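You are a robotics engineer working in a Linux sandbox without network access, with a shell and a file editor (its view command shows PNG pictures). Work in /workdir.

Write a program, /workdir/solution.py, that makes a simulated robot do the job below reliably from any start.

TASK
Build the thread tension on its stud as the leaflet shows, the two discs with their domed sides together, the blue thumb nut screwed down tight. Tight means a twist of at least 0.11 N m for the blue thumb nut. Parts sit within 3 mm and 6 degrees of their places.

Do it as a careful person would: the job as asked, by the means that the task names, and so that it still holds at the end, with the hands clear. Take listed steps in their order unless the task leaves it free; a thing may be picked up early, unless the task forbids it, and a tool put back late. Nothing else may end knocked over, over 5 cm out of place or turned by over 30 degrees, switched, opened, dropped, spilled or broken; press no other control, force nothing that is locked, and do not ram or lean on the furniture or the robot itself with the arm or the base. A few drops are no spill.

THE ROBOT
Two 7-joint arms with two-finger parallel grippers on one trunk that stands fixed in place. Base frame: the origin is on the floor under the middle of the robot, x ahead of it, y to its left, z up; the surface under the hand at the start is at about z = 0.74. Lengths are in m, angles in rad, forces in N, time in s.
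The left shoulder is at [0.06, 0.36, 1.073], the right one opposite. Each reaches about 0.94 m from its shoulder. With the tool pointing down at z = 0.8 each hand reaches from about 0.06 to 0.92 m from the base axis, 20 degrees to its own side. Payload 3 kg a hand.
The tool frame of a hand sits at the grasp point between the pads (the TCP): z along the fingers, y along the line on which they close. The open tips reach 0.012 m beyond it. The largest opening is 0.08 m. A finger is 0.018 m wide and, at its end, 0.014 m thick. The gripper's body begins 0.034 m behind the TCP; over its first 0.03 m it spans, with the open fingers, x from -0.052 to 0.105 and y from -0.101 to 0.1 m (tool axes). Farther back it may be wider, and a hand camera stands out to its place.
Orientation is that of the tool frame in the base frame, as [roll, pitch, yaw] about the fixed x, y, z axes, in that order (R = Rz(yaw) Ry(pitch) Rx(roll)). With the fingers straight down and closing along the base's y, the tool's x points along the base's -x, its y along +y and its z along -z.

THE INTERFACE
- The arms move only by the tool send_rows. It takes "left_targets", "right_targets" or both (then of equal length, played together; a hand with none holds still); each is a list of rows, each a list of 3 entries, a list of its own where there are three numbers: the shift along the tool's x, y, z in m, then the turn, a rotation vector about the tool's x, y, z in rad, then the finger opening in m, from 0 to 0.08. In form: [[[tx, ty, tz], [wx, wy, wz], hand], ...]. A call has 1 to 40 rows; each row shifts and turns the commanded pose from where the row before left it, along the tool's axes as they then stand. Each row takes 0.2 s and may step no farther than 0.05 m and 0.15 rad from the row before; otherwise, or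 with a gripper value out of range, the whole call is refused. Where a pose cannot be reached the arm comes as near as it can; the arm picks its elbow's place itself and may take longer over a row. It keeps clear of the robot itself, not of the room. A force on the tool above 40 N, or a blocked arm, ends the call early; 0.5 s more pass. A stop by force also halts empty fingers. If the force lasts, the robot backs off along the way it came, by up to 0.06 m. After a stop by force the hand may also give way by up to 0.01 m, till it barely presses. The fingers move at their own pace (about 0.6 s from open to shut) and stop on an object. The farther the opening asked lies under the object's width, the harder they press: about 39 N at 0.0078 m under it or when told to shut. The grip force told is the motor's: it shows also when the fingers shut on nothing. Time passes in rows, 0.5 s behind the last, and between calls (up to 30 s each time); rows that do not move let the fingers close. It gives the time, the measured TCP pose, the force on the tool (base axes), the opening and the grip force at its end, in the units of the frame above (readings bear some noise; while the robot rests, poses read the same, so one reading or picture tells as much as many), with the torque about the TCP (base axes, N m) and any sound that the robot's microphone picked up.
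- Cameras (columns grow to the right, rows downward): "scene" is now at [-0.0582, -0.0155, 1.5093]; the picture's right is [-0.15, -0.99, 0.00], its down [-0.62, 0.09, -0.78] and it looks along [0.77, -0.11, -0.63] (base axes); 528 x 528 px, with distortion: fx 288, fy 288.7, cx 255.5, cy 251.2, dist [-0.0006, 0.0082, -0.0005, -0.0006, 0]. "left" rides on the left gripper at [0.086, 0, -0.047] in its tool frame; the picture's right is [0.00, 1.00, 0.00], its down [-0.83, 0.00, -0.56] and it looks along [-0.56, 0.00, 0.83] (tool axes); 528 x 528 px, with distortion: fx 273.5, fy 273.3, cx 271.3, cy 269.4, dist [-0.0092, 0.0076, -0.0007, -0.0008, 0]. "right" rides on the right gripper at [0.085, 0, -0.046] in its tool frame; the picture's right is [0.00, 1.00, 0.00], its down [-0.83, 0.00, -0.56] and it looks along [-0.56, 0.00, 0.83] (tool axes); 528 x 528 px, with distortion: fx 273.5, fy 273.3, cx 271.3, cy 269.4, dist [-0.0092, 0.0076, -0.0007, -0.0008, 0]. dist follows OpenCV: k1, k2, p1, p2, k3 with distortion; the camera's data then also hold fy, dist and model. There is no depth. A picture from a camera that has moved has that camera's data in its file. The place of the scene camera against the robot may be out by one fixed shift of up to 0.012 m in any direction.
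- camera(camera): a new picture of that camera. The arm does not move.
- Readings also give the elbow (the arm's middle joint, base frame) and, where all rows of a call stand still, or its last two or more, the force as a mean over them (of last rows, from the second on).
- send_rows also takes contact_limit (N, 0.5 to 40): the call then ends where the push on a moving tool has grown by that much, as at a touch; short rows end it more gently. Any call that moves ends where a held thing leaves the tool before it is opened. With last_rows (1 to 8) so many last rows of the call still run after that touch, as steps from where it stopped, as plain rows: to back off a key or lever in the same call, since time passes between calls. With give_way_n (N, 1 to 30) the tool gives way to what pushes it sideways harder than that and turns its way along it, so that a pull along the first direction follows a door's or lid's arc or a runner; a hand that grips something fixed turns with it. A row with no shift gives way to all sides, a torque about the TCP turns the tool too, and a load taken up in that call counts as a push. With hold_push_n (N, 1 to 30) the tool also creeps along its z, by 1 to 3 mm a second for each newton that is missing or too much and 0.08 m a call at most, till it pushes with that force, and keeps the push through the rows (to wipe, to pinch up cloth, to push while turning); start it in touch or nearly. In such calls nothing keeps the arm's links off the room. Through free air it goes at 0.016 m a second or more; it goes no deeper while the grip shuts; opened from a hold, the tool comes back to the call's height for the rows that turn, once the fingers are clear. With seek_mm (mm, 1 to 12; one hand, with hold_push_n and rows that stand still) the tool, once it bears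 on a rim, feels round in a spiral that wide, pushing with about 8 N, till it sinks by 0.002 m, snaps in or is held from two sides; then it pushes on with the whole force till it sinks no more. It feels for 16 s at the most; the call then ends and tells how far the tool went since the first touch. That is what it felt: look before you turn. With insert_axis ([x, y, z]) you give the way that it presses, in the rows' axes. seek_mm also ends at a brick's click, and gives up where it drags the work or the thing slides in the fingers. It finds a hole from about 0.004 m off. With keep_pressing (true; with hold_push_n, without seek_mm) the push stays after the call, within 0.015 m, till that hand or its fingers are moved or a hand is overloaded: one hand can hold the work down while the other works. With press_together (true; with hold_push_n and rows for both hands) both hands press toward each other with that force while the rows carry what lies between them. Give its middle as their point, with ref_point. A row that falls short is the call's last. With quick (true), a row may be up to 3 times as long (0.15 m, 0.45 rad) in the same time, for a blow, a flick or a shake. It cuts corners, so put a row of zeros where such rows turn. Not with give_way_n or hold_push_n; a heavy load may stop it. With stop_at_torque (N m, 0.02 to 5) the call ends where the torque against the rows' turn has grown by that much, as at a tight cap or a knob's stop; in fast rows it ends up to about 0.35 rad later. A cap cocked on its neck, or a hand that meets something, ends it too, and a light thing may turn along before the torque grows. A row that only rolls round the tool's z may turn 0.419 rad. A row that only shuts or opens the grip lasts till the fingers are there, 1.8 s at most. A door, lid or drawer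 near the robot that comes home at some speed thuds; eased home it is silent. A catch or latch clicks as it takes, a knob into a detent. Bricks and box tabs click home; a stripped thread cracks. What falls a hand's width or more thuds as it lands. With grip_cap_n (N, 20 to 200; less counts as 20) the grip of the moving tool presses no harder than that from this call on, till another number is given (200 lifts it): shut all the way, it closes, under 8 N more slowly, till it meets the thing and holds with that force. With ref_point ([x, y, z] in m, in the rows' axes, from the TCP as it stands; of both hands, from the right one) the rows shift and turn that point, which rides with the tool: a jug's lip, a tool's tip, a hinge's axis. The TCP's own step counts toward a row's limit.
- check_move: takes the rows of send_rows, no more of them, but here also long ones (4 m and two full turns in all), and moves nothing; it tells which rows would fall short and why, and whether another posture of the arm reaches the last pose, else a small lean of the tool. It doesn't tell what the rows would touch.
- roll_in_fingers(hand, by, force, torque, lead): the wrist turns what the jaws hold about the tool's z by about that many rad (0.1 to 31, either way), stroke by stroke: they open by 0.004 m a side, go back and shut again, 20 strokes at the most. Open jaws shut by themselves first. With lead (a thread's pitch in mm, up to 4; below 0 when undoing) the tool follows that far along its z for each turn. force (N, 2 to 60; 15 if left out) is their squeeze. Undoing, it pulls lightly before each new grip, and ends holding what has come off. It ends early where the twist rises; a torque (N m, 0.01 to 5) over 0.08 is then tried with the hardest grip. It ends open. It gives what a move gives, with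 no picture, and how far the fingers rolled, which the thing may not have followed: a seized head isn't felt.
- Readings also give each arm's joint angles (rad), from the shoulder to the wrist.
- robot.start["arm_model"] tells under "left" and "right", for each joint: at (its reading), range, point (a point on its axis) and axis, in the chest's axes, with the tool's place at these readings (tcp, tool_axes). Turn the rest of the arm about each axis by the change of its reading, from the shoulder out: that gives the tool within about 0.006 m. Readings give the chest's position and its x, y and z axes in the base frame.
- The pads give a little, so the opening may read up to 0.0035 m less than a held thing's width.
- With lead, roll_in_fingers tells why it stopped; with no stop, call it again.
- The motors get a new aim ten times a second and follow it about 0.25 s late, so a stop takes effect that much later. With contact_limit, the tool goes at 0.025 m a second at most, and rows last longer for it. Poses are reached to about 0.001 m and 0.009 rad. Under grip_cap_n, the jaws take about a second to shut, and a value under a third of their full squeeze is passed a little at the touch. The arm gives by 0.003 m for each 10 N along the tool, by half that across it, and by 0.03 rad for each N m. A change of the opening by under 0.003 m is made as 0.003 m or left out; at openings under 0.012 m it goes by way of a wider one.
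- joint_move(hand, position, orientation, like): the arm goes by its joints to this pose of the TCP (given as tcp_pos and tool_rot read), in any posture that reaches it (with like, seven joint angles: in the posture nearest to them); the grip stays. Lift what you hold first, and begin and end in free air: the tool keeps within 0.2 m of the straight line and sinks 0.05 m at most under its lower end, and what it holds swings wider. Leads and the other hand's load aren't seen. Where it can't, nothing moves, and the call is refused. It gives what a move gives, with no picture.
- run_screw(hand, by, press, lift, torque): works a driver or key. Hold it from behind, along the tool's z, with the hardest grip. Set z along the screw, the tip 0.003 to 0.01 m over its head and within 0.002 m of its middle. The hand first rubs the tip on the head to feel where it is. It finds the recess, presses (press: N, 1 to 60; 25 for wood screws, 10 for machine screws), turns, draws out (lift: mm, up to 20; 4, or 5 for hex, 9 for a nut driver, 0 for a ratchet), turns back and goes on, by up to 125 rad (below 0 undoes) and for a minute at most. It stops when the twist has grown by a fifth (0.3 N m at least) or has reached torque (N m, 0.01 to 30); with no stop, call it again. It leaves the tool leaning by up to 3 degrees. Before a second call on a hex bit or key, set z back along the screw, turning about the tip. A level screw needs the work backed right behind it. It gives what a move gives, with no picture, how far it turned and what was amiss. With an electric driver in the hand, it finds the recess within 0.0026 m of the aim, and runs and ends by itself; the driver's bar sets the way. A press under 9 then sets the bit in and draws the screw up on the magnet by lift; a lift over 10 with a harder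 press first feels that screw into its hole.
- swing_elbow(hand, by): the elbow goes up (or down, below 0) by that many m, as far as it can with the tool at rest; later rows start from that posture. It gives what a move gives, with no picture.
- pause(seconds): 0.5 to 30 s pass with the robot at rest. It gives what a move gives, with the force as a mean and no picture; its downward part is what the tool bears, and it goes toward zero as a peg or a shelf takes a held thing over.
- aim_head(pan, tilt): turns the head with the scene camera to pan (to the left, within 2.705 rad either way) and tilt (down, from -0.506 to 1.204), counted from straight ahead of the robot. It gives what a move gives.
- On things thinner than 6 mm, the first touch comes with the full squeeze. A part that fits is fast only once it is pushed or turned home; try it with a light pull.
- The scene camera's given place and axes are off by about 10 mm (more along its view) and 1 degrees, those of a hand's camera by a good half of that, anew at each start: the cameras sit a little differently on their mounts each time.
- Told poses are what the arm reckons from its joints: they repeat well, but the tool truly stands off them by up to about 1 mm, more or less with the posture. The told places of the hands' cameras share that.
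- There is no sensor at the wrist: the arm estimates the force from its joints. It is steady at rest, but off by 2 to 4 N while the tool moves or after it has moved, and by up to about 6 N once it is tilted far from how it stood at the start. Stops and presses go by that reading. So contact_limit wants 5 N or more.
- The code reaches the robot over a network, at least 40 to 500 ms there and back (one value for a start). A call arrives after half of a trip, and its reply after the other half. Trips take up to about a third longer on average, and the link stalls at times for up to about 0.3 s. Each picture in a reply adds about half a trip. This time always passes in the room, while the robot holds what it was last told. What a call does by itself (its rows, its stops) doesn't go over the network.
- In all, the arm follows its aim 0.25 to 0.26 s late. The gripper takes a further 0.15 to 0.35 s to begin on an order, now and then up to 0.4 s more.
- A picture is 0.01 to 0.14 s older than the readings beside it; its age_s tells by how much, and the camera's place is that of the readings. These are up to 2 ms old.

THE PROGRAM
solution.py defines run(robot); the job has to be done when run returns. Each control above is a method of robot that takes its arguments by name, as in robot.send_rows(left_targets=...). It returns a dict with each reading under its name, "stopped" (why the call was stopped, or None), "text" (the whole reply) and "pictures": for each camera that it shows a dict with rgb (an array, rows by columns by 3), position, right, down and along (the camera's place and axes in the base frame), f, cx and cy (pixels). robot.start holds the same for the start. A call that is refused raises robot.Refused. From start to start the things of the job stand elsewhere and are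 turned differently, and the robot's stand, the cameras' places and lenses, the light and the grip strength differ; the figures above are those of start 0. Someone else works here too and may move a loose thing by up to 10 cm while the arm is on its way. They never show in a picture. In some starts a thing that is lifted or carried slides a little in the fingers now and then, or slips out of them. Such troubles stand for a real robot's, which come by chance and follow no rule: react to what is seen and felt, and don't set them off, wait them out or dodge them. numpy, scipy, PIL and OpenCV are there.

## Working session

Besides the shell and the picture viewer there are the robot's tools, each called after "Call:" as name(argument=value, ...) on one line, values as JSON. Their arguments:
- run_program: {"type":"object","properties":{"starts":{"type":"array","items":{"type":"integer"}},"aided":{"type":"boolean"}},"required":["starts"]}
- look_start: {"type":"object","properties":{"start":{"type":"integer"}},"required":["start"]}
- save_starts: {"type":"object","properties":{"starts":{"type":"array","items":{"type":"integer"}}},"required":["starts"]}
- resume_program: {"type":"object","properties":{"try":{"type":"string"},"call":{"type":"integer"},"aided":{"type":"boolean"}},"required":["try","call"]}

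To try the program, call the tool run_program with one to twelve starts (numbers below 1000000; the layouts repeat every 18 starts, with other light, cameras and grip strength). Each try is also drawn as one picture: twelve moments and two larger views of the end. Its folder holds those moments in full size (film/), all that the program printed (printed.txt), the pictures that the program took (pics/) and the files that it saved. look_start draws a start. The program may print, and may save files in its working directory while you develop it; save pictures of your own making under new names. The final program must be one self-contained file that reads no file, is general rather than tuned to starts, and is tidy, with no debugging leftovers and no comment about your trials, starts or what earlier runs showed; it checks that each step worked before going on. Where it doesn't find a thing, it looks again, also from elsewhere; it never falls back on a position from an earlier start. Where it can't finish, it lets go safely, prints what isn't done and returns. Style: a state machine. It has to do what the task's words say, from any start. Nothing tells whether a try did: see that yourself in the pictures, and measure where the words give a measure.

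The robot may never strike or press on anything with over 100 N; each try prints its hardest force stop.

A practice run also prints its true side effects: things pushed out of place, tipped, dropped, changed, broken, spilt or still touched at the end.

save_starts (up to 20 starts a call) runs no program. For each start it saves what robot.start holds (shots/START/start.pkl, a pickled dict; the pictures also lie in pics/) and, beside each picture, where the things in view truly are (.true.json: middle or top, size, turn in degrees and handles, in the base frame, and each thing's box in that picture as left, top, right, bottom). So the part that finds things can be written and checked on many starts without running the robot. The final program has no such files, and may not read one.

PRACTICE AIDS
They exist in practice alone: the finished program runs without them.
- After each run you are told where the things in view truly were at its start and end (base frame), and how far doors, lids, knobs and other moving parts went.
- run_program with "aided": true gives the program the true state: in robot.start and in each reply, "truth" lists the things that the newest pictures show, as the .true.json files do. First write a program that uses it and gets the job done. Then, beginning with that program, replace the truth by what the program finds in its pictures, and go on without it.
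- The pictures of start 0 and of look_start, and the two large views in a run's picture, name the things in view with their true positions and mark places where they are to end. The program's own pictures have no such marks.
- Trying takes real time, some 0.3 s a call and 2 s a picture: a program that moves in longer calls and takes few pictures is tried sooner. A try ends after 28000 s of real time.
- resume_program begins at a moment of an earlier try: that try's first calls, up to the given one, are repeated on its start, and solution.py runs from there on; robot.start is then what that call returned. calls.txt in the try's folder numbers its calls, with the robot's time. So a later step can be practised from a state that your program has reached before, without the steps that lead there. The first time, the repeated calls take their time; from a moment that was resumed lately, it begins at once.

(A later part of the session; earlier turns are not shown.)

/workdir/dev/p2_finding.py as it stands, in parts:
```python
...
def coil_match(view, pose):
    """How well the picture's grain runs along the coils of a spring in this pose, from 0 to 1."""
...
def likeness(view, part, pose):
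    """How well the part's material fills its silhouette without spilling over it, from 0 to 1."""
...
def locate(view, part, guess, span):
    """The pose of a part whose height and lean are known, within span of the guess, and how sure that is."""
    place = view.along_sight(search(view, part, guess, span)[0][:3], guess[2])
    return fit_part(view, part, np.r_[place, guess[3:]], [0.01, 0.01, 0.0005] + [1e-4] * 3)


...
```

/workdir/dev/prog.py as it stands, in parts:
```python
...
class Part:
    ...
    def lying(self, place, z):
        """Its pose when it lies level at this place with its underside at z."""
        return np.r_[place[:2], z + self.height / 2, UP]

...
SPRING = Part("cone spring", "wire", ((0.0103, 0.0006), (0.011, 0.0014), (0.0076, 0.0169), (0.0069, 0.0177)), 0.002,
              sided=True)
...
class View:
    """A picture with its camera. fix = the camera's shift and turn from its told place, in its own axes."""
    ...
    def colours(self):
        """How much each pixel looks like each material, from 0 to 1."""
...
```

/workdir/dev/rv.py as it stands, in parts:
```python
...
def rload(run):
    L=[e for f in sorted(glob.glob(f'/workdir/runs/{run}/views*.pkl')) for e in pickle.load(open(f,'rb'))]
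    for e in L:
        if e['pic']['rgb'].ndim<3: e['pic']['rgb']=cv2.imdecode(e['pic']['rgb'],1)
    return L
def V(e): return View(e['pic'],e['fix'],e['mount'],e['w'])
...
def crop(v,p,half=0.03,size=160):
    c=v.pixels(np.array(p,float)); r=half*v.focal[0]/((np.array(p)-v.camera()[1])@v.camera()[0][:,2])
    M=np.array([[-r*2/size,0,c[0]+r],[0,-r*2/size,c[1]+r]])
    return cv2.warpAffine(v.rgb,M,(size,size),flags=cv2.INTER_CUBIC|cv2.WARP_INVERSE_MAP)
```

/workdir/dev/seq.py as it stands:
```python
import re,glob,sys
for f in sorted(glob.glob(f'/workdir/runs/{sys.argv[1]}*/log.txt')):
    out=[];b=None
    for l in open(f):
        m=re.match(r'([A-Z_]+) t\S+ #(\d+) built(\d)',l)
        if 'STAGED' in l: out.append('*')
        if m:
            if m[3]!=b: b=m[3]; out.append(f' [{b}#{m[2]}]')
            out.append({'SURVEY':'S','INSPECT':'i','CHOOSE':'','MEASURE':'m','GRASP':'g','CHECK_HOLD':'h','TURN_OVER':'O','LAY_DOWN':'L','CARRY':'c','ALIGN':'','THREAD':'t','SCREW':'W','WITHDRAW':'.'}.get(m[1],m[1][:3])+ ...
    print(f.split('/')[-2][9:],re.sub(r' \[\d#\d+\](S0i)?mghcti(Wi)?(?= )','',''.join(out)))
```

```bash
cd /workdir; python3 dev/seq.py 024; cat dev/show.py; cat dev/rv.py | head -60
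```

```text
62  [2#51]mghL63mghcti [3#86]mghcS98imghcti [6#174]mghctttttttttL255mghcttttttiWi [7#363].
63  [0#0]S0imghL21mghcti [1#49]mmghcti [2#79]mghL91S93imghcti [7#246].
64  [0#0]S0imghL21mghctttttti [1#77]mmghcti [2#108]mghL120mghcti [7#281].
65  [1#34]mmghcti [7#222].
66  [1#28]mmghcti [2#55]mghcS69imghcti [7#233].
67  [1#29]mmghcti [7#213].
68  [0#0]S0imghctti [1#38]mmghcti [4#102]mghctiS126immmmmgmS166i [7#267].
69  [1#32]mmghcti [7#211].
70  [1#27]mmghcti [7#197].
71  [1#30]mgmmS54imgmgmghO94L110mghcti [4#175]mmmmmgmmmmgmmgmgmmmmmmS285immmS308imgmgmmS348imS362immmgmm.
import sys,re
# show.py run from_call to_call
L=open(f'/workdir/runs/{sys.argv[1]}/log.txt').read().splitlines(); a,b=int(sys.argv[2]),int(sys.argv[3]); on=False; out=''
for l in L:
    m=re.match(r'[A-Z_]+ t\S+ #(\d+)',l)
    if m: on=a<=int(m[1])<=b
    if not on: continue
    l=re.sub(r' \([0-9.]+s\)','',l).strip()
    l=l.replace('the force on the tool changed by as much as was asked','touch').replace('stance_to_','').replace('find_in_hand','hand').replace('sightings','sight').replace('find_stud','stud').replace('truth','T').replace('0.00','0').replace('-0 ','0 ').replace(', ',',')
    l=re.sub(r'(?<![0-9])0\.','.',l)
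    if l.startswith('sight'): l=re.sub(r'\.\d(?=[ \]])','',l)
    if l.startswith('stud'): l='stud '+l.split('] ',1)[1]
    if l.startswith('CHOOSE'): continue
    out+=('\n'+' '.join(l.split()[:3:2]) if m else ' | '+l)
print(out)
from prog import *
import pickle,glob,os
from mont import mont
np.set_printoptions(precision=3,suppress=True,linewidth=170)
def rload(run):
    L=[e for f in sorted(glob.glob(f'/workdir/runs/{run}/views*.pkl')) for e in pickle.load(open(f,'rb'))]
    for e in L:
        if e['pic']['rgb'].ndim<3: e['pic']['rgb']=cv2.imdecode(e['pic']['rgb'],1)
    return L
def V(e): return View(e['pic'],e['fix'],e['mount'],e['w'])
def runs(pat): return sorted({os.path.basename(os.path.dirname(f)) for f in glob.glob(f'/workdir/runs/{pat}/views*.pkl')})
def crop(v,p,half=0.03,size=160):
    c=v.pixels(np.array(p,float)); r=half*v.focal[0]/((np.array(p)-v.camera()[1])@v.camera()[0][:,2])
    M=np.array([[-r*2/size,0,c[0]+r],[0,-r*2/size,c[1]+r]])
    return cv2.warpAffine(v.rgb,M,(size,size),flags=cv2.INTER_CUBIC|cv2.WARP_INVERSE_MAP)
```

View /workdir/runs/024_start71/film.png

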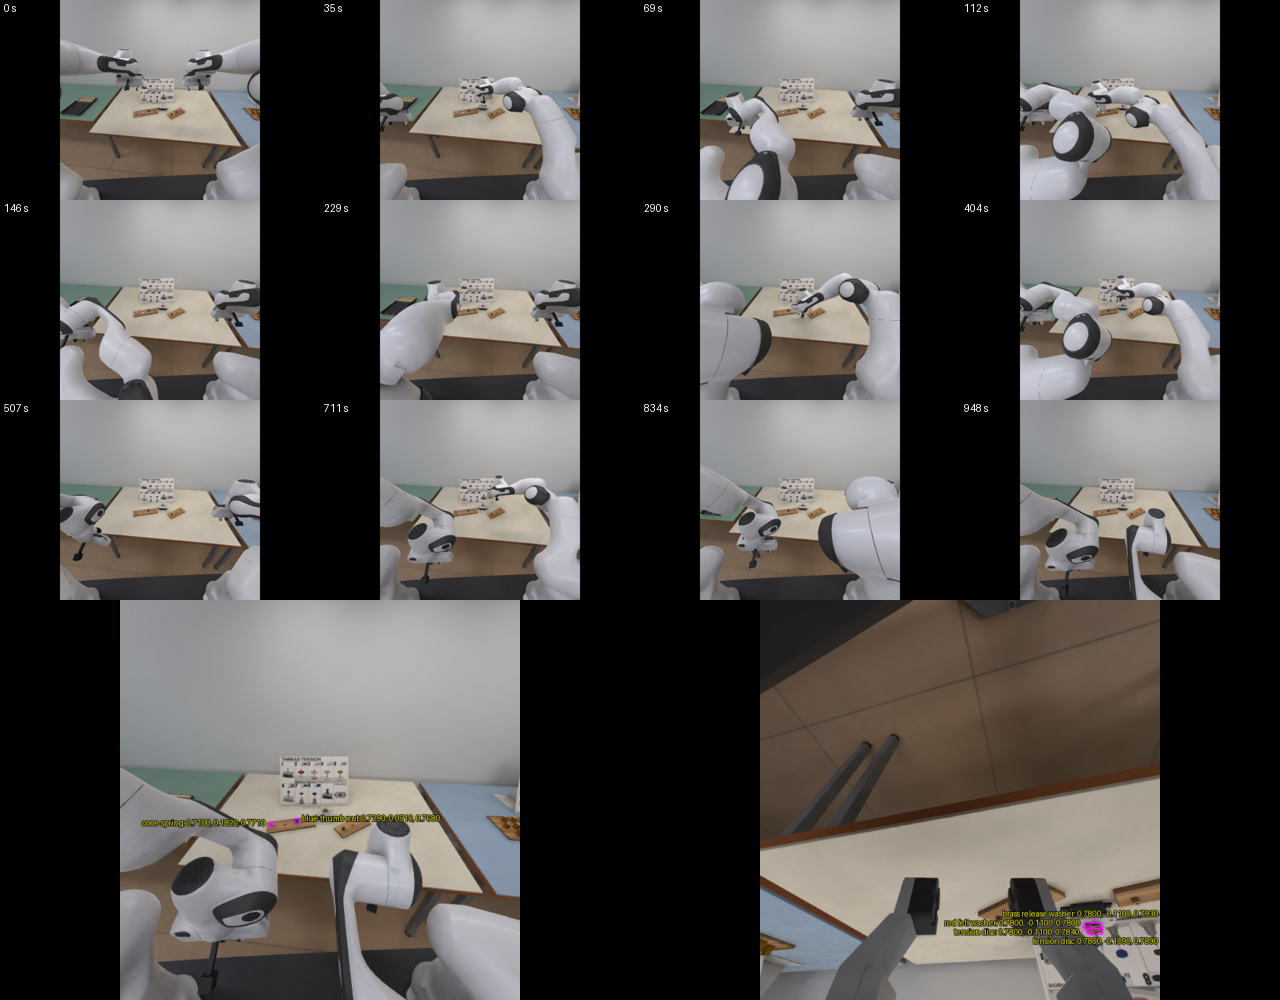

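```bash
cd /workdir; python3 dev/show.py 024_start71 28 135 | cut -c1-900
```

```text
INSPECT #28 | view10 #30 right [780.2 -110.2 858.3 0 0] w.0413 T[([.78,-.11,.78],0)] | stud [780.2 -110.3 826.4] .99 | locate [780.2 -110.5 780.0 0 0 1.00] .84 | The red felt washer is in place. | sight [709 112 764].89 | sight [711 111 764].82 [732 -311 764].81
MEASURE #30 | SHORT left [709.9 112.9 858.0] [282.1 408.8 973.7 0 -0] [-1.185 -1.723  1.063  3.035  1.077  1.775 -1.089] | view11 #33 left [282.5 408.7 973.8 0 -0] w.0449 T[([.714,.112,.764],0),([.732,-.312,.764],180)] | sight | SHORT left [709.9 112.8 858.0] [281.3 408.4 973.7 0 -.01] [-1.187 -1.717  1.059  3.032  1.068  1.777 -1.091] | view12 #35 left [281.3 408.5 973.8 0 -.01] w.0449 T[([.714,.112,.764],0),([.732,-.312,.764],180)] | hole_rise 4.5 | hole_rise .8 | measure [678.2 134.8 780.2 0 0 1.00] .42
GRASP #35 | grasp [678.2 134.8 789.7 -.13 0] | SHORT left [678.2 134.8 814.7] [280.4 409.3 974.3 0 -.01] [-1.189 -1.717  1.056  3.032  1.063  1.777 -1.093] | view13 #41 left [677.8 135.4 790.3 0 -.01] w.0449 T[([.714,.112,.764],0),([.732,-.312,.764],180)] | locate [682.0 131.3 780.0 0 0 1.00] .20
MEASURE #44 | SHORT left [380.0 480.0 1000.0] [282.8 230.2 866.9 0 -.01] [-.457 -1.513  1.545  3.033  1.536  1.525 -.349] | view14 #47 right [678.1 134.5 857.8 0 0] w.0452 T[([.714,.112,.764],0),([.732,-.312,.764],180)] | sight [711 111 764].92 | view15 #49 right [677.6 134.8 857.8 -.91 0] w.0452 T[([.714,.112,.764],0),([.732,-.312,.764],180)] | hole_rise -2.0 | hole_rise 4.3 | measure [705.8 120.0 770.1 .03 .58 .82] .30
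MEASURE #49 | view16 #52 right [732.3 -311.4 858.9 0 -0] w.0452 T[([.714,.112,.764],0),([.732,-.312,.764],180)] | sight [732 -312 764].94 | view17 #54 right [732.2 -312.3 857.7 -1.05 -0] w.0452 T[([.714,.112,.764],0),([.732,-.312,.764],180)] | hole_rise -1.6 | hole_rise -1.7 | measure [732.0 -312.3 764.2 0 0 -1.00] .81
SURVEY #54 | view18 #57 right [550.1 -209.0 1079.5 0 -0] w.08 T[([.714,.112,.764],0),([.732,-.312,.764],180)] | view19 #60 left [550.2 209.1 1080.1 0 -0] w.08 T[([.714,.112,.764],0),([.732,-.312,.764],180)] | sight [711 113 764].85 [732 -311 764].80 | sight [711 112 764].90
INSPECT #61 | view20 #63 right [780.0 -110.5 858.0 0 -0] w.08 T[([.714,.112,.764],0),([.732,-.312,.764],180)] | stud [780.0 -110.2 826.2] .98 | sight | sight_by_shape
MEASURE #63 | SHORT left [711.4 112.8 858.0] [280.5 414.0 974.8 0 -0] [-1.21  -1.726  1.058  3.035  1.073  1.777 -1.115] | view21 #66 left [280.7 414.4 974.7 0 -0] w.0449 T[([.714,.112,.764],0),([.732,-.312,.764],180)] | sight | SHORT left [711.4 112.8 858.0] [280.6 414.0 975.4 0 -0] [-1.211 -1.724  1.054  3.033  1.072  1.777 -1.115] | view22 #68 left [280.6 414.6 975.3 0 0] w.0449 T[([.714,.112,.764],0),([.732,-.312,.764],180)] | hole_rise .6 | hole_rise 1.1 | measure [752.8 90.5 742.2 0 0 1.00] .73
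GRASP #68 | grasp [752.8 90.5 751.7 -.92 0] | SHORT left [752.8 90.5 800.0] [279.0 413.9 976.2 0 -.01] [-1.211 -1.724  1.049  3.032  1.059  1.78  -1.117] | #73 t183.8 STOP stopped in row 29 (left hand): touch |  z=[.7332,.1054,.7644] w=.0449
MEASURE #75 | view23 #77 left [752.1 90.8 855.5 0 0] w.0449 T[([.723,.085,.754],180),([.732,-.312,.764],180)] | sight | view24 #79 left [752.8 90.4 858.4 -1.04 0] w.0449 T[([.723,.085,.754],180),([.732,-.312,.764],180)] | hole_rise -2.0 | hole_rise -1.1 | measure [723.6 84.7 754.2 0 0 -1.00] .49
GRASP #79 | grasp [723.6 84.7 763.7 -.26 0] | #81 t198.8 STOP stopped in row 8 (left hand): touch |  z=[.7231,.0852,.7796] w=.0449
MEASURE #83 | view25 #85 left [723.8 85.1 857.7 0 0] w.0449 T[([.723,.085,.754],180),([.732,-.312,.764],180)] | sight [718 83 764].88 | view26 #87 left [718.8 82.9 858.3 -1.05 0] w.0449 T[([.723,.085,.754],180),([.732,-.312,.764],180)] | hole_rise -2.0 | hole_rise -1.8 | measure [724.8 83.5 754.2 0 0 -1.00] .85
GRASP #87 | grasp [724.8 83.5 763.7 .92 0] | view27 #90 left [724.3 84.1 764.4 .92 -0] w.0449 T[([.723,.085,.754],180),([.732,-.312,.764],180)] | locate [723.6 85.0 754.4 0 0 -1.00] .95
CHECK_HOLD #93 | view28 #94 left [723.3 85.1 799.4 .92 -0] w.0328 T[([.723,.085,.789],180),([.732,-.312,.764],180)] | hand [.1 -.0 9.8 0 0 1.00] .96 | hole_rise .1
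TURN_OVER #94
LAY_DOWN #110 | place [637.5 -87.5 752.8 0 0]
MEASURE #113 | view29 #115 right [636.8 -86.2 859.4 0 .01] w.0445 T[([.639,-.085,.742],0),([.732,-.312,.764],180)] | sight [627 -85 764].90 | view30 #117 right [626.6 -86.3 858.3 -1.05 -0] w.0445 T[([.639,-.085,.742],0),([.732,-.312,.764],180)] | hole_rise .8 | hole_rise 1.4 | measure [639.4 -84.9 742.2 0 0 1.00] .92
GRASP #117 | grasp [639.4 -84.9 751.7 0 0] | #119 t293.2 STOP stopped in row 13 (right hand): touch |  z=[.64,-.0849,.7525] w=.0445 | view31 #120 right [639.8 -85.1 752.3 0 -0] w.0445 T[([.639,-.085,.742],0),([.732,-.312,.764],180)] | locate [639.5 -85.4 742.4 0 0 1.00] .71
CHECK_HOLD #122 | view32 #123 right [639.6 -85.0 800.8 0 -0] w.0324 T[([.639,-.085,.791],0),([.732,-.312,.764],180)] | hand [.3 -.2 10.0 0 0 -1.00] .76 | hole_rise 2.2
CARRY #123 | place [780.0 -109.9 813.2 0 0]
ALIGN #124 | view33 #125 right [779.7 -110.3 849.9 0 0] w.0324 T[([.779,-.11,.84],1),([.732,-.312,.764],180)] | hand [.3 -.2 9.9 0 0 -1.00] .89 | stud [780.2 -110.6 826.2] .95
ALIGN #126 | view34 #127 right [780.4 -109.5 844.3 0 0] w.0324 T[([.78,-.109,.834],0),([.732,-.312,.764],180)] | hand [.4 -.2 9.9 0 0 -1.00] .92 | stud [780.0 -110.5 826.2] .97
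ALIGN #128 | view35 #129 right [780.7 -110.3 842.0 0 0] w.0324 T[([.78,-.11,.832],0),([.732,-.312,.764],180)] | hand [.4 -.2 9.8 0 0 -1.00] .92 | stud [780.3 -110.4 826.1] .96
THREAD #129
INSPECT #131 | view36 #133 right [778.9 -110.1 858.2 0 0] w.0445 T[([.78,-.11,.784],0),([.732,-.312,.764],180)] | stud [780.2 -110.4 826.3] .96 | locate [779.8 -110.7 784.6 0 0 1.00] .58 | hole_rise 1.4 | The tension disc,dome up is in place. | sight [711 113 764].85 [732 -311 764].80 | sight [711 112 764].90
MEASURE #133 | view37 #135 right [733.8 -312.1 858.5 .01 0] w.0445 T[([.78,-.11,.784],0),([.732,-.312,.764],180)] | sight [733 -312 764].93 | view38 #137 right [733.9 -312.4 858.2 -1.05 -0] w.0445 T[([.78,-.11,.784],0),([.732,-.312,.764],180)] | hole_rise -1.5 | hole_rise -1.7 | measure [732.1 -312.3 764.2 0 0 1.00] .82
```

```bash
cd /workdir; python3 dev/show.py 024_start71 135 215 | cut -c1-900
```

```text
GRASP #137 | grasp [732.1 -312.3 771.3 -.52 0] | view39 #140 right [732.3 -312.2 770.8 -.52 0] w.0445 T[([.78,-.11,.784],0),([.732,-.312,.764],180)] | locate [731.7 -312.3 764.9 0 0 1.00] .93
CHECK_HOLD #142 | view40 #143 right [731.9 -312.5 799.7 -.52 0] w.0328 T[([.78,-.11,.784],0),([.732,-.312,.793],180)] | hand [.4 -.1 6.0 -.01 0 -1.00] .96 | hole_rise .1
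CARRY #143 | place [780.3 -110.2 809.2 0 .01]
ALIGN #144 | view41 #145 right [780.8 -110.8 846.4 0 .01] w.0328 T[([.78,-.11,.784],0),([.78,-.11,.84],180)] | hand [.4 -.2 5.9 0 0 -1.00] .91 | stud [780.1 -110.4 826.1] .96
ALIGN #146 | view42 #147 right [780.2 -109.4 840.0 0 .01] w.0328 T[([.78,-.11,.784],0),([.78,-.109,.833],180)] | hand [.5 -.0 5.9 -.01 -.01 -1.00] .89 | stud [780.2 -110.5 826.5] .97
ALIGN #148 | view43 #149 right [780.1 -111.0 839.4 0 .01] w.0328 T[([.78,-.11,.784],0),([.78,-.11,.833],180)] | hand [.5 -.1 6.0 -.01 -.01 -1.00] .87 | stud [780.3 -110.7 826.3] .96
ALIGN #150 | view44 #151 right [780.1 -110.9 839.3 0 .01] w.0328 T[([.78,-.11,.784],0),([.78,-.11,.833],180)] | hand [.5 -.1 5.9 -.01 -.01 -1.00] .90 | stud [780.3 -110.6 826.2] .97
ALIGN #152 | view45 #153 right [780.9 -109.9 839.4 0 .01] w.0328 T[([.78,-.11,.784],0),([.781,-.109,.833],180)] | hand [.5 -.0 6.0 -.01 -.01 -1.00] .87 | stud [780.2 -110.6 826.5] .97
THREAD #153
INSPECT #155 | view46 #157 right [779.9 -110.9 857.5 0 0] w.0449 T[([.78,-.11,.784],0),([.78,-.109,.789],180)] | stud [780.0 -110.3 826.0] .98 | locate [779.7 -110.1 789.1 0 0 1.00] .56 | hole_rise .1 | The tension disc,dome down is in place. | sight [740 -16 764].94 | sight [738 -15 764].93
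MEASURE #157 | view47 #159 right [740.0 -16.6 858.9 .01 -0] w.0378 T[([.74,-.014,.764],0)] | sight [741 -15 764].98 | view48 #161 right [740.9 -16.0 857.4 -.92 -0] w.0378 T[([.74,-.014,.764],0)] | measure [739.5 -14.7 764.0 0 0 1.00] .71
GRASP #161 | grasp [739.5 -14.7 770.0 -.65 0] | view49 #164 right [739.6 -14.4 770.6 -.66 -0] w.0378 T[([.74,-.014,.764],0)] | locate [739.6 -14.8 764.8 0 0 1.00] .92
CHECK_HOLD #166 | view50 #167 right [739.5 -14.3 800.3 -.66 -0] w.0257 T[([.74,-.014,.794],0)] | hand [-.2 -.3 5.9 0 0 -1.00] .92
CARRY #167 | place [779.5 -110.0 808.9 0 0]
ALIGN #168 | view51 #169 right [779.9 -109.7 846.1 -.01 .01] w.0257 T[([.78,-.109,.84],1)] | hand [-.2 -.3 5.8 -.01 0 -1.00] .87 | stud [780.3 -110.6 826.2] .96
ALIGN #170 | view52 #171 right [779.8 -110.5 839.3 0 .01] w.0257 T[([.78,-.11,.833],1)] | hand [-.2 -.2 5.9 -.01 0 -1.00] .92 | stud [780.1 -110.7 826.1] .95
THREAD #171
INSPECT #173 | view53 #175 right [779.7 -110.3 858.3 0 -0] w.0378 T[([.78,-.11,.793],0)] | stud [780.0 -110.4 826.2] .98 | locate [780.7 -110.3 792.8 0 0 1.00] .88 | The brass release washer is in place. | sight [693 169 770].55 | sight [693 176 770].99 [859 -112 770].43 [859 -80 770].43 [861 144 770].40
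MEASURE #175 | SHORT left [693.5 176.7 858.0] [280.1 416.3 973.8 0 -.01] [-1.218 -1.721  1.061  3.033  1.073  1.772 -1.122] | view54 #178 left [280.2 416.9 973.8 0 -0] w.0328 T[([.71,.182,.771],0)] | sight [817 75 770].29 [676 -13 770].23 | SHORT left [693.5 176.8 858.0] [278.1 416.5 973.9 0 -.01] [-1.218 -1.717  1.059  3.033  1.063  1.775 -1.124] | view55 #180 left [278.1 416.7 973.8 0 -.01] w.0328 T[([.71,.182,.771],0)] | measure [707.4 183.9 770.9 0 0 1.00] 0
MEASURE #180 | view56 #183 right [841.8 -112.4 858.0 0 .21] w.0328 T[([.71,.182,.771],0)] | sight [1001 -134 770].51 [969 -293 770].39 [1014 -304 770].30 [983 -203 770].26 | view57 #185 right [846.0 -125.7 858.0 .78 .21] w.0328 T[([.71,.182,.771],0)] | measure [858.2 -100.7 787.0 -.84 .48 -.25] .02
MEASURE #185 | view58 #187 right [841.4 -80.0 857.9 0 .21] w.0328 T[([.71,.182,.771],0)] | sight [972 -210 770].25 | view59 #189 right [846.7 -93.5 858.3 .79 .21] w.0328 T[([.71,.182,.771],0)] | measure [885.7 -63.1 761.5 .72 .27 .64] .14
MEASURE #189 | SHORT left [842.7 144.1 858.0] [281.7 429.5 979.4 0 .03] [-1.285 -1.717  1.037  3.03   1.082  1.763 -1.182] | view60 #192 left [281.8 430.1 979.5 0 .03] w.0328 T[([.71,.182,.771],0)] | sight [694 187 770].41 [820 101 770].37 | SHORT left [842.7 144.1 858.0] [280.7 429.9 980.2 0 .03] [-1.288 -1.716  1.03   3.03   1.075  1.766 -1.185] | view61 #194 left [280.7 430.3 980.5 0 .03] w.0328 T[([.71,.182,.771],0)] | measure [836.5 140.2 770.9 0 0 1.00] 0
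MEASURE #194 | SHORT left [801.6 101.8 858.0] [280.7 429.8 980.2 0 .03] [-1.279 -1.723  1.033  3.033  1.075  1.763 -1.18 ] | view62 #196 left [281.0 429.9 980.4 0 .03] w.0328 T[([.71,.182,.771],0)] | sight [691 190 770].42 [823 88 770].32 | SHORT left [804.5 88.5 858.1] [278.7 431.1 981.4 0 .03] [-1.29  -1.716  1.021  3.033  1.066  1.765 -1.19 ] | view63 #198 left [279.0 431.3 981.4 0 .03] w.0328 T[([.71,.182,.771],0)] | measure [876.4 70.0 752.8 .54 -.01 .84] .59
GRASP #198 | grasp [865.3 73.0 754.3 -.26 .42] | SHORT left [845.7 78.3 800.0] [278.2 430.7 982.2 0 .02] [-1.286 -1.717  1.021  3.032  1.058  1.766 -1.187] | SHORT left [865.3 73.0 754.3] [819.2 98.1 769.3 0 .02] [-2.545 -1.642  1.852  .456  1.342  1.363  .154]
MEASURE #206 | view64 #208 left [829.9 71.3 858.5 0 .41] w.0328 T[([.71,.182,.771],0)] | sight [872 -41 770].29 | view65 #210 left [839.8 98.1 858.5 -.65 .42] w.0328 T[([.71,.182,.771],0)] | measure [858.3 56.8 787.0 0 -.97 -.25] .12
MEASURE #210 | SHORT left [380.0 480.0 1000.0] [281.0 327.9 944.0 -.27 .17] [ .637 -.424 -.384  2.812  2.864 -.569 -2.92 ] | view66 #213 right [833.4 -40.7 858.6 0 .42] w.0328 T[([.71,.182,.771],0)] | sight [1014 -139 770].35 [1022 -186 770].29 | view67 #215 right [841.4 -65.5 857.6 .65 .42] w.0328 T[([.71,.182,.771],0)] | measure [901.9 -52.8 761.0 .94 .25 -.25] .39
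MEASURE #215 | SHORT left [798.4 75.1 858.0] [267.3 328.2 942.5 -.26 .17] [ .621 -.463 -.335  2.855  2.848 -.574 -2.864] | view68 #218 left [267.8 328.4 942.7 -.26 .17] w.0328 T[([.71,.182,.771],0)] | sight [693 188 770].53 [798 179 770].27 [701 -270 770].21 | SHORT left [798.4 75.2 858.0] [256.2 328.3 941.0 -.26 .17] [ .614 -.496 -.311  2.89   2.845 -.576 -2.841] | view69 #220 left [256.8 328.5 940.8 -.26 .17] w.0328 T[([.71,.182,.771],0)] | measure [782.6 76.6 770.9 0 0 1.00] 0
```

```bash
cd /workdir; python3 dev/show.py 024_start62 174 225 | cut -c1-420; echo; python3 dev/show.py 024_start68 110 170 | cut -c1-700
```

```text
MEASURE #174 | view64 #176 left [673.3 344.6 857.8 0 -0] w.0353 T[([.674,.343,.768],0)] | sight [675 343 768]1.00 | view65 #178 left [675.7 343.0 857.9 -.92 -0] w.0353 T[([.674,.343,.768],0)] | measure [674.6 343.1 768.0 0 0 1.00] .99
GRASP #178 | grasp [674.6 343.1 775.0 0 0] | view66 #181 left [675.2 342.7 775.0 0 0] w.0353 T[([.674,.343,.768],0)] | locate [674.6 343.2 769.4 0 0 1.00] .99
CHECK_HOLD #184 | view67 #185 left [674.2 343.5 800.0 0 0] w.0232 T[([.674,.343,.793],0)] | hand [-.2 -.1 5.5 -.01 0 -1.00] 1.00
CARRY #185 | place [749.8 158.7 830.2 0 .01]
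ALIGN #186 | view68 #187 left [750.7 158.5 849.9 .01 0] w.0232 T[([.75,.158,.843],0)] | hand [-.2 -.2 5.6 0 0 -1.00] .96 | stud [750.5 158.2 827.5] .94
ALIGN #188 | view69 #189 left [750.7 158.7 843.7 .01 0] w.0232 T[([.75,.159,.837],0)] | hand [-.3 -.2 5.6 0 0 -1.00] .94 | stud [750.5 158.4 827.4] .92
ALIGN #190 | view70 #191 left [749.9 158.3 843.8 .01 0] w.0232 T[([.749,.158,.837],0)] | hand [-.3 -.2 5.6 0 0 -1.00] .99 | stud [750.6 158.2 827.4] .88
THREAD #191 | #192 t298.6 STOP stopped in row 4 (left hand): touch |  z=[.7498,.1587,.8356] w=.0232
ALIGN #193 | view71 #194 left [749.5 158.5 842.5 .01 0] w.0232 T[([.749,.158,.835],0)] | hand [-.3 -.1 5.8 0 0 -1.00] .93 | stud [750.2 158.4 827.5] .89
ALIGN #195 | view72 #196 left [749.2 158.7 845.0 .01 0] w.0232 T[([.749,.159,.838],1)] | hand [-.4 -.1 5.8 0 0 -1.00] .97 | stud [750.5 158.3 827.2] .91
THREAD #196 | #197 t302.8 STOP stopped in row 4 (left hand): touch |  z=[.7495,.1587,.8356] w=.0232
ALIGN #198 | view73 #199 left [749.6 158.3 842.7 .01 0] w.0232 T[([.75,.158,.835],0)] | hand [-.5 -.2 5.8 0 0 -1.00] .99 | stud [750.4 158.5 826.1] .90
ALIGN #200 | view74 #201 left [749.6 158.5 842.7 .01 0] w.0232 T[([.75,.158,.835],0)] | hand [-.6 -.2 5.8 0 0 -1.00] .97 | stud [750.5 158.2 827.3] .90
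ALIGN #202 | view75 #203 left [750.5 158.5 844.1 .01 0] w.0232 T[([.751,.158,.837],0)] | hand [-.6 -.2 5.9 0 0 -1.00] .98 | stud [750.3 158.2 827.3] .93
ALIGN #204 | view76 #205 left [749.9 158.4 844.0 .01 0] w.0232 T[([.75,.158,.837],0)] | hand [-.7 -.2 5.9 0 -.01 -1.00] .97 | stud [750.6 158.4 827.1] .91
THREAD #205 | #206 t309.3 STOP stopped in row 4 (left hand): touch |  z=[.7496,.1585,.8359] w=.0232
ALIGN #207 | view77 #208 left [749.6 158.4 842.9 .01 0] w.0232 T[([.75,.158,.835],0)] | hand [-.7 -.1 6.0 0 0 -1.00] .98 | stud [750.6 158.4 827.2] .90
ALIGN #209 | view78 #210 left [749.5 159.5 843.9 .01 0] w.0232 T[([.75,.159,.836],1)] | hand [-.7 -.1 6.1 0 0 -1.00] .97 | stud [750.4 158.5 827.1] .90
ALIGN #211 | view79 #212 left [749.5 158.4 844.6 .01 0] w.0232 T[([.75,.158,.837],0)] | hand [-.7 -.1 6.1 0 0 -1.00] .97 | stud [750.4 158.2 827.3] .92
ALIGN #213 | view80 #214 left [749.4 159.5 844.4 .01 0] w.0232 T[([.75,.16,.837],0)] | hand [-.8 -.1 6.1 0 0 -1.00] .95 | stud [750.4 158.3 827.3] .91
ALIGN #215 | view81 #216 left [748.4 158.4 844.2 .01 0] w.0232 T[([.749,.158,.837],0)] | hand [-.8 -.1 6.1 0 0 -1.00] .98 | stud [750.4 158.3 827.2] .90
THREAD #216 | #217 t317.2 STOP stopped in row 4 (left hand): touch |  z=[.7489,.1585,.8358] w=.0228
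ALIGN #218 | view82 #219 left [748.9 158.8 843.3 .01 0] w.0228 T[([.75,.159,.836],0)] | hand [-1.1 -.1 6.0 0 0 -1.00] .97 | stud [750.6 158.2 827.2] .91
ALIGN #220 | view83 #221 left [749.0 158.1 844.3 .01 0] w.0228 T[([.75,.158,.837],0)] | hand [-1.2 -.1 6.1 0 0 -1.00] .97 | stud [750.4 158.4 827.3] .91
THREAD #221 | #222 t321.3 STOP stopped in row 4 (left hand): touch |  z=[.7491,.1586,.8362] w=.0228
ALIGN #223 | view84 #224 left [748.7 157.4 842.8 .01 0] w.0228 T[([.75,.157,.835],0)] | hand [-1.2 -.1 6.3 0 0 -1.00] .96 | stud [750.0 158.5 826.9] .92
ALIGN #225 | view85 #226 left [747.0 158.7 844.1 .01 0] w.0228 T[([.748,.159,.836],0)] | hand [-1.3 -.1 6.3 0 -.01 -1.00] .96 | stud [750.2 158.3 827.2] .91


CHECK_HOLD #111 | view40 #112 left [600.2 357.2 799.3 0 -0] w.0214 T[([.601,.358,.801],0)] | hand [.0 .0 -1.7 0 0 -1.00] .77
CARRY #112 | place [731.4 40.4 808.2 0 0]
ALIGN #113 | view41 #114 left [731.9 40.8 845.8 0 0] w.0214 T[([.733,.042,.847],0)] | hand [.6 .1 -1.9 .01 0 -1.00] .78 | stud [732.3 40.7 826.2] .93
ALIGN #115 | view42 #116 left [731.7 39.7 838.1 0 0] w.0214 T[([.733,.041,.839],1)] | hand [.6 .1 -1.9 .01 0 -1.00] .71 | stud [732.4 40.6 825.9] .93
ALIGN #117 | view43 #118 left [732.9 41.8 837.9 0 0] w.0214 T[([.734,.043,.839],0)] | hand [.8 .1 -2.0 0 0 -1.00] .71 | stud [732.5 40.6 826.0] .96
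ALIGN #119 | view44 #120 left [732.3 39.5 837.4 0 0] w.0214 T[([.733,.041,.839],1)] | hand [.8 .1 -2.0 0 0 -1.00] .76 | stud [732.5 40.7 826.0] .93
ALIGN #121 | view45 #122 left [733.5 40.9 838.7 0 0] w.0214 T[([.734,.042,.84],0)] | hand [.9 .1 -2.1 0 0 -1.00] .73 | stud [732.7 40.6 826.2] .95
THREAD #122
INSPECT #124 | view46 #126 left [730.6 40.1 857.8 0 0] w.0334 T[([.734,.043,.804],0)] | stud [731.7 40.6 826.3] .97 | locate [731.7 41.5 804.1 0 0 1.00] .43 | sight | sight_by_shape
SURVEY #126 | view47 #129 left [549.1 210.5 1079.3 .01 0] w.0796 T[([.734,.043,.804],0)] | view48 #132 right [548.3 -208.7 1078.0 0 0] w.0796 T[([.734,.043,.804],0)] | sight [873 193 770].28 [862 1 770].22 | sight [883 66 770].30 [883 107 770].28 [871 -216 770].26
INSPECT #133 | view49 #135 left [730.4 39.8 857.3 -.92 0] w.0796 T[([.734,.043,.804],0)] | stud [731.6 41.8 826.1] .93 | locate [732.3 42.7 803.8 0 0 1.00] .41 | sight | sight_by_shape
MEASURE #135 | view50 #137 left [844.6 66.9 858.7 0 .42] w.0324 T[([.734,.043,.804],0)] | sight | view51 #139 left [852.9 91.0 858.1 -.66 .42] w.0324 T[([.734,.043,.804],0)] | measure [924.1 72.7 748.9 0 0 1.00] .33
MEASURE #139 | view52 #141 left [854.9 193.1 858.2 0 .21] w.0324 T[([.734,.043,.804],0)] | sight [962 145 770].39 | view53 #143 left [859.8 206.1 858.1 -.79 .21] w.0324 T[([.734,.043,.804],0)] | measure [906.8 196.0 749.0 -.94 -.25 -.25] .01
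MEASURE #143 | view54 #145 left [845.1 106.7 857.8 0 .43] w.0324 T[([.734,.043,.804],0)] | sight | view55 #147 left [853.2 130.5 857.7 -.66 .41] w.0324 T[([.734,.043,.804],0)] | measure [893.3 84.4 771.0 .69 -.69 -.25] .17
MEASURE #147 | view56 #150 right [852.6 -216.3 858.1 0 .21] w.0324 T[([.734,.043,.804],0)] | sight | view57 #152 right [858.1 -204.1 857.4 -.79 .21] w.0324 T[([.734,.043,.804],0)] | measure [899.8 -205.4 749.0 .97 0 -.25] 0
MEASURE #152 | view58 #155 left [823.7 2.3 858.6 0 .42] w.0324 T[([.734,.043,.804],0)] | sight | view59 #157 left [832.2 25.5 858.8 -.65 .42] w.0324 T[([.734,.043,.804],0)] | measure [903.1 -5.6 759.8 .45 .66 -.61] .34
GRASP #157 | grasp [895.5 -3.6 767.8 -.26 .42] | SHORT left [881.6 .1 800.0] [865.1 8.3 836.7 -.38 .42] [ .344  1.452  .26   .443 -.305  .846  .098] | SHORT left [895.5 -3.6 767.8] [865.1 8.1 833.7 -.38 .42] [ .344  1.459  .262  .436 -.307  .841  .098]
MEASURE #161 | view60 #164 right [862.2 -21.7 858.1 .39 .42] w.0324 T[([.734,.043,.804],0)] | sight [1023 -103 770].31 | view61 #166 right [861.6 -17.3 859.1 .26 .42] w.0324 T[([.734,.043,.804],0)] | measure [913.0 -6.9 761.0 .97 0 -.25] .40
SURVEY #166 | view62 #169 right [460.4 -339.8 1060.9 0 -0] w.08 T[([.734,.043,.804],0)] | view63 #172 left [460.3 339.9 1060.8 0 -0] w.08 T[([.734,.043,.804],0)] | sight [861 -222 770].32 [799 100 770].28 | sight
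```

```bash
cd /workdir/dev; cat t_sit.py; cat mont.py; cat ov.py | head -40; cat > /tmp/v.py <<'P'
import sys; sys.path.insert(0,'/workdir/dev')
from rv import *
L=rload('024_start68'); ims=[]
for k in (46,49,64):
    v=V(L[k]); p=[.7325,.0415,.804]
    ims.append(crop(v,p,0.03,320))
    w=View(dict(L[k]['pic'],rgb=np.dstack([(v.colours['wire']*255).astype(np.uint8)]*3)),L[k]['fix'],L[k]['mount'],L[k]['w'])
    ims.append(crop(w,p,0.03,320))
    pose,s=locate(v,SPRING,SPRING.lying(np.array(p),0.795),0.006)
    print(k,pose,s,likeness(v,SPRING,pose),coil_match(v,pose))
cv2.imwrite('/tmp/m.png',np.vstack([np.hstack(ims[0::2]),np.hstack(ims[1::2])])[...,::-1])
P
OMP_NUM_THREADS=1 python3 /tmp/v.py
```

```text
from cases import *
import collections
def one(r):
    L=rload(r); out=[]
    for i,e in enumerate(L):
        if e['state']!='INSPECT': continue
        b=e['built']; part=LEAFLET_ORDER[b]; v=V(e); c,t=truth_of(e,at_height(e['base'],.8))
        st=PLATE_Z+sum(p.height for p in LEAFLET_ORDER[:b]); top=st+part.height
        present=c is not None and apart(c,e['base'])<.005 and c[2]>st
        stack = rings(((DOME_UP.radius, PLATE_Z), (DOME_UP.radius, min(top, PLATE_Z + 0.017)), (NUT.radius, top)))
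        base,_,s=find_stud(v,e['base'],min(top,TIP_Z-.002),v.hand_mask|v.covered_by([stack+at_height(e['base'],0)],3))
        z=st+(.006 if b==6 and present and c[2]>.825 else 0)
        seen,s=locate(v,part,part.lying(base,z+base[2]-PLATE_Z),.006)
        out.append((b,present,s,apart(seen,base)*1e3,sits_at(v,part,part.lying(base,z+base[2]-PLATE_Z)),f'{r}.v{i}',hole_rise(v,part,seen)*1e3 if b in(1,2) else 0))
    return out
if __name__=='__main__':
    R=over(one,sys.argv[1:] or ['018_*','019_*'])
    for b in range(7):
        P=np.array([(r[2],r[3],r[6]) for r in R if r[0]==b and r[1]]); A=[r for r in R if r[0]==b and not r[1]]
        print(b,len(P),'s',P[:,0].min().round(2),np.median(P[:,0]).round(2),'off',P[:,1].max().round(1),'rise',P[:,2].min().round(1),P[:,2].max().round(1),'absent',len(A),[(round(float(r[2]),2),round(float(r[3]),1)) for r in A if r[2]>.25])
    print([r for r in R if r[1]!=r[4]])
import sys
from PIL import Image, ImageDraw
def mont(files,out='/tmp/m.png',cols=3,crop=None,scale=1,rot=True):
    ims=[]
    for f in files:
        im=Image.open(f).convert('RGB') if isinstance(f,str) else Image.fromarray(f)
        if crop: im=im.crop(crop)
        if rot: im=im.rotate(180)
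        im=im.resize((int(im.width*scale),int(im.height*scale)),Image.BICUBIC)
        if isinstance(f,str): ImageDraw.Draw(im).text((3,3),f.split('/')[-1],fill=(255,255,0))
        ims.append(im)
    w,h=ims[0].size; rows=(len(ims)+cols-1)//cols
    M=Image.new('RGB',(w*cols,h*rows))
    for i,im in enumerate(ims): M.paste(im,((i%cols)*w,(i//cols)*h))
    M.save(out)
from rv import *
def overlay(v,part,pose,half=.03,size=260,txt='',at=None):
    p=pose[:3] if at is None else at
    im=crop(v,p,half,size).copy(); c=v.pixels(np.array(p,float)); r=half*v.focal[0]/((np.array(p)-v.camera()[1])@v.camera()[0][:,2])
    for o in part_outlines(v,part,pose):
        for q in o.trace(pose,2.5)[0]: cv2.circle(im,tuple(((c+r-q)*size/2/r).round().astype(int).tolist()),0,(0,255,0),-1)
    cv2.putText(im,txt,(2,12),0,.42,(255,255,0)); return im
46 [0.732 0.041 0.804 0.    0.    1.   ] 0.4345397608350694 0.48177234353453346 0.5311252658439225
49 [ 0.732  0.043  0.804 -0.    -0.     1.   ] 0.4291412064758 0.5442766521156488 0.5864232958690551
64 [ 0.733  0.04   0.804  0.    -0.     1.   ] 0.46948207685273635 0.6624199166552307 0.8027647011755544
```

View /tmp/m.png

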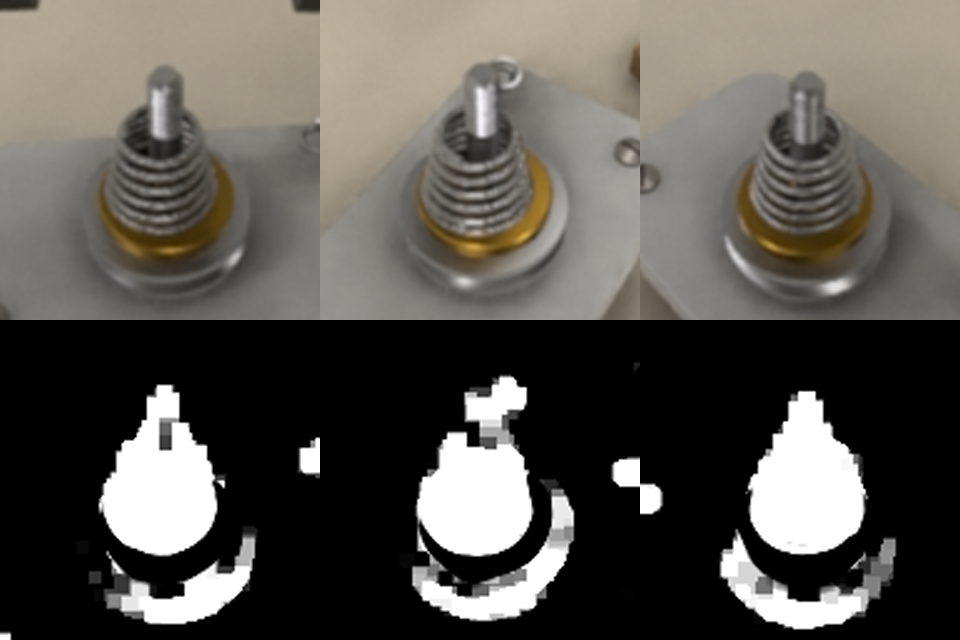

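```bash
cd /workdir/dev; cat cases.py; time OMP_NUM_THREADS=1 python3 t_sit.py '018_*' '019_*' '024_*'
```

```text
from ov import *
from multiprocessing import Pool
import sys,time
def truth_of(e,near=None):
    part=LEAFLET_ORDER[e['built']]; T=[t for t in e['truth'] if t['name'][:4]==part.name[:4]]
    near=V(e).tcp if near is None else near
    if not T: return None,None
    t=min(T,key=lambda t:np.linalg.norm(np.array(t['centre'])-near)); tl=180-t['tilt'] if part is DOME_DOWN else t['tilt']
    return np.array(t['centre']),(tl if part.sided else min(tl,180-tl))
def measure_cases(r):
    "(name, part, views, place, centre or None, tilt)"
    L=rload(r); i=0
    if r<'018':
        for b in range(7):
            E=[e for e in L if e['state']=='DROPVIEW' and e['built']==b]
            if len(E)>=2:
                p=E[0]['target']; vs=sorted([V(e) for e in E],key=lambda v:-apart(v.camera()[1],E[0]['base']))[:2]
                c,t=next(x for x in (truth_of(e,p) for e in E) if x[0] is not None)
                yield f'{r[:3]}_{r[9:]}.{b}',LEAFLET_ORDER[b],vs,p+[.003,-.002,0],c,t,E[0]
        return
    seen=[]
    while i+1<len(L):
        a,b=L[i],L[i+1]
        if a['state']==b['state']=='MEASURE':
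            part=LEAFLET_ORDER[a['built']]; vs=[V(a),V(b)]; z=PEG_Z+part.height/2
            place=vs[1].tcp+vs[1].tool_axes[:,2]*(z-vs[1].tcp[2])/vs[1].tool_axes[2,2]
            if apart(place,a['target'])<.002: place=a['target'][:3]
            c,t=truth_of(b,place)
            if c is not None and apart(vs[0].along_sight(c,place[2]),place)>.016: c=None
            key=(part.name,None if c is None else tuple(c.round(2)))
            if c is None or seen.count(key)<4: yield f'{r[:3]}_{r[9:]}.v{i}',part,vs,place,c,t,a
            seen.append(key); i+=1
        i+=1
def over(f,pats):
    R=[r for p in pats for r in runs(p)]
    with Pool(2) as P: return [x for xs in P.map(f,R,1) for x in xs]
0 22 s 0.82 0.86 off 0.9 rise 0.0 0.0 absent 22 []
1 22 s 0.57 0.68 off 0.6 rise 1.4 2.9 absent 11 []
2 21 s 0.54 0.62 off 0.6 rise -0.7 0.4 absent 15 [(0.4, 4.0), (0.42, 2.6), (0.36, 4.4), (0.47, 2.9), (0.34, 7.3), (0.66, 0.3), (0.3, 4.9), (0.45, 5.7), (0.39, 4.2), (0.39, 3.9), (0.43, 3.9), (0.41, 6.5), (0.44, 2.1), (0.4, 3.5)]
3 22 s 0.75 0.85 off 0.9 rise 0.0 0.0 absent 1 []
4 21 s 0.41 0.71 off 1.7 rise 0.0 0.0 absent 21 []
5 19 s 0.75 0.84 off 1.0 rise 0.0 0.0 absent 7 [(0.32, 7.5), (0.28, 8.5)]
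6 36 s 0.88 0.95 off 1.4 rise 0.0 0.0 absent 12 []
[(2, False, np.float64(0.65897423876147), np.float64(0.3385509722183182), True, '019_start55.v45', np.float64(-0.7999999999999995)), (4, np.True_, np.float64(0.43482199881748984), np.float64(1.144013198143464), np.False_, '024_start68.v46', 0), (4, np.True_, np.float64(0.410719883268695), np.float64(1.2289786592903358), np.False_, '024_start68.v49', 0)]
real	0m22.182s
user	0m40.551s
sys	0m2.598s
```

```bash
cd /workdir; python3 dev/show.py 024_start64 21 76 | cut -c1-330; python3 dev/show.py 024_start63 8 24 | cut -c1-330
```

```text
LAY_DOWN #21 | place [682.5 55.0 752.9 0 .01]
MEASURE #24 | view7 #27 left [681.4 54.7 858.2 0 0] w.041 T[([.687,.055,.742],0)] | sight [675 55 764].94 | view8 #29 left [675.8 54.9 858.0 -1.05 -0] w.041 T[([.687,.055,.742],0)] | measure [687.1 55.0 742.1 0 0 1.00] .99
GRASP #29 | grasp [687.1 55.0 751.7 0 0] | view9 #32 left [687.2 54.8 752.0 0 0] w.041 T[([.687,.055,.742],0)] | locate [686.2 55.4 742.4 0 0 1.00] .91
CHECK_HOLD #35 | view10 #36 left [686.4 55.7 800.2 0 0] w.0289 T[([.687,.055,.79],0)] | hand [-.0 -.1 9.6 -.01 0 -1.00] .85
CARRY #36 | place [797.4 140.7 812.7 0 .01]
ALIGN #37 | view11 #38 left [797.3 141.2 849.6 0 0] w.0289 T[([.798,.141,.84],0)] | hand [-.1 -.1 9.7 -.01 0 -1.00] .81 | stud [797.4 140.4 825.6] .95
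ALIGN #39 | view12 #40 left [797.1 140.0 842.5 0 0] w.0289 T[([.798,.14,.833],0)] | hand [1.7 -.2 8.4 -.03 -.01 -1.00] .78 | stud [797.2 140.4 825.7] .95
ALIGN #41 | view13 #42 left [798.7 140.9 841.3 0 0] w.0289 T[([.799,.14,.831],0)] | hand [1.7 -.3 8.4 -.03 -.01 -1.00] .81 | stud [797.5 140.5 825.7] .96
THREAD #42 | #43 t80.4 STOP stopped in row 3 (left hand): touch |  z=[.7982,.1408,.8378] w=.0289
ALIGN #44 | view14 #45 left [798.7 140.6 841.5 0 0] w.0289 T[([.799,.14,.832],1)] | hand [1.6 -.3 8.5 -.05 -.01 -1.00] .82 | stud [797.5 140.3 825.7] .95
THREAD #45 | #46 t83.6 STOP stopped in row 4 (left hand): touch |  z=[.7983,.1407,.8376] w=.0289
ALIGN #47 | view15 #48 left [798.6 140.8 842.1 0 0] w.0289 T[([.799,.14,.832],2)] | hand [1.5 -.2 8.5 -.06 -.01 -1.00] .79 | stud [797.5 140.5 825.7] .95
ALIGN #49 | view16 #50 left [798.5 140.6 841.3 0 .05] w.0289 T[([.8,.14,.832],1)] | hand [1.4 -.1 8.5 -.06 -.01 -1.00] .89 | stud [797.3 140.5 825.7] .90
THREAD #50 | #51 t88.7 STOP stopped in row 4 (left hand): touch |  z=[.7997,.1405,.8382] w=.0289
ALIGN #52 | view17 #53 left [799.0 140.5 841.5 0 .05] w.0289 T[([.8,.14,.832],2)] | hand [1.3 -.0 8.6 -.10 -.01 -.99] .93 | stud [797.3 140.5 825.5] .92
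ALIGN #54 | view18 #55 left [798.0 140.5 841.7 0 .05] w.0289 T[([.799,.14,.832],2)] | hand [1.3 .0 8.6 -.10 0 -.99] .91 | stud [797.2 140.4 825.7] .94
ALIGN #56 | view19 #57 left [798.1 141.6 841.4 0 .05] w.0289 T[([.799,.141,.832],2)] | hand [1.3 -.0 8.5 -.10 0 -.99] .91 | stud [797.4 140.5 825.5] .92
ALIGN #58 | view20 #59 left [796.8 140.5 841.6 0 .05] w.0289 T[([.798,.14,.832],2)] | hand [1.3 .0 8.5 -.10 0 -.99] .91 | stud [797.1 140.4 825.8] .94
ALIGN #60 | view21 #61 left [797.8 141.6 840.6 0 .05] w.0289 T[([.799,.141,.831],2)] | hand [1.3 .0 8.6 -.10 0 -.99] .91 | stud [797.1 140.6 825.9] .91
THREAD #61 | #62 t96.3 STOP stopped in row 4 (left hand): touch |  z=[.7977,.1415,.8377] w=.0289
ALIGN #63 | view22 #64 left [797.8 141.3 841.5 0 .05] w.0289 T[([.799,.141,.832],3)] | hand [1.2 -.0 8.6 -.13 0 -.99] .95 | stud [797.2 140.5 825.7] .94
ALIGN #65 | view23 #66 left [796.8 140.3 841.7 0 .13] w.0289 T[([.799,.14,.832],1)] | hand [1.2 -.0 8.6 -.13 0 -.99] .94 | stud [797.3 140.5 825.7] .92
THREAD #66 | #67 t100.5 STOP stopped in row 4 (left hand): touch |  z=[.7965,.1401,.8373] w=.0289
ALIGN #68 | view24 #69 left [796.6 140.4 841.9 0 .13] w.0289 T[([.799,.14,.832],1)] | hand [1.2 -.0 8.6 -.14 0 -.99] .93 | stud [797.2 140.5 825.8] .90
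ALIGN #70 | view25 #71 left [796.7 140.3 841.9 0 .13] w.0289 T[([.799,.14,.832],1)] | hand [1.1 -.0 8.7 -.14 0 -.99] .93 | stud [797.3 140.4 825.8] .91
ALIGN #72 | view26 #73 left [795.3 140.5 840.9 0 .13] w.0289 T[([.798,.14,.831],1)] | hand [1.1 -.0 8.7 -.14 0 -.99] .91 | stud [796.9 140.6 825.6] .92
THREAD #73
INSPECT #75 | view27 #77 left [797.8 140.1 858.4 0 -0] w.0407 T[([.797,.14,.78],0)] | stud [797.6 140.5 825.6] .96 | locate [797.6 140.2 779.7 0 0 1.00] .88 | The red felt washer is in place. | sight [747 445 764].89 [787 -123 764].72 | sight [783 -124 764].93

MEASURE #9 | view3 #12 right [698.7 -130.9 857.0 .01 -0] w.041 T[([.695,-.13,.764],0)] | sight [696 -131 764].99 | view4 #14 right [696.9 -131.0 858.3 -1.05 .01] w.041 T[([.695,-.13,.764],0)] | measure [695.6 -131.8 764.1 0 0 1.00] .85
GRASP #14 | grasp [695.6 -131.8 770.0 0 0] | view5 #17 right [695.4 -131.6 770.2 0 -0] w.041 T[([.695,-.13,.764],0)] | locate [694.5 -131.1 764.4 0 0 1.00] .82
CHECK_HOLD #20 | view6 #21 right [693.8 -131.3 800.3 0 -0] w.0286 T[([.694,-.13,.794],0)] | hand [-.2 -.1 5.7 0 0 -1.00] .78
LAY_DOWN #21 | place [607.5 -12.5 752.8 .13 0]
MEASURE #24 | view7 #27 left [608.1 -12.8 857.7 0 -0] w.041 T[([.608,-.011,.742],0)] | sight [595 -11 764].94 | view8 #29 left [595.9 -10.6 858.5 1.05 -0] w.041 T[([.608,-.011,.742],0)] | measure [607.4 -12.1 742.1 0 0 1.00] .99
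```

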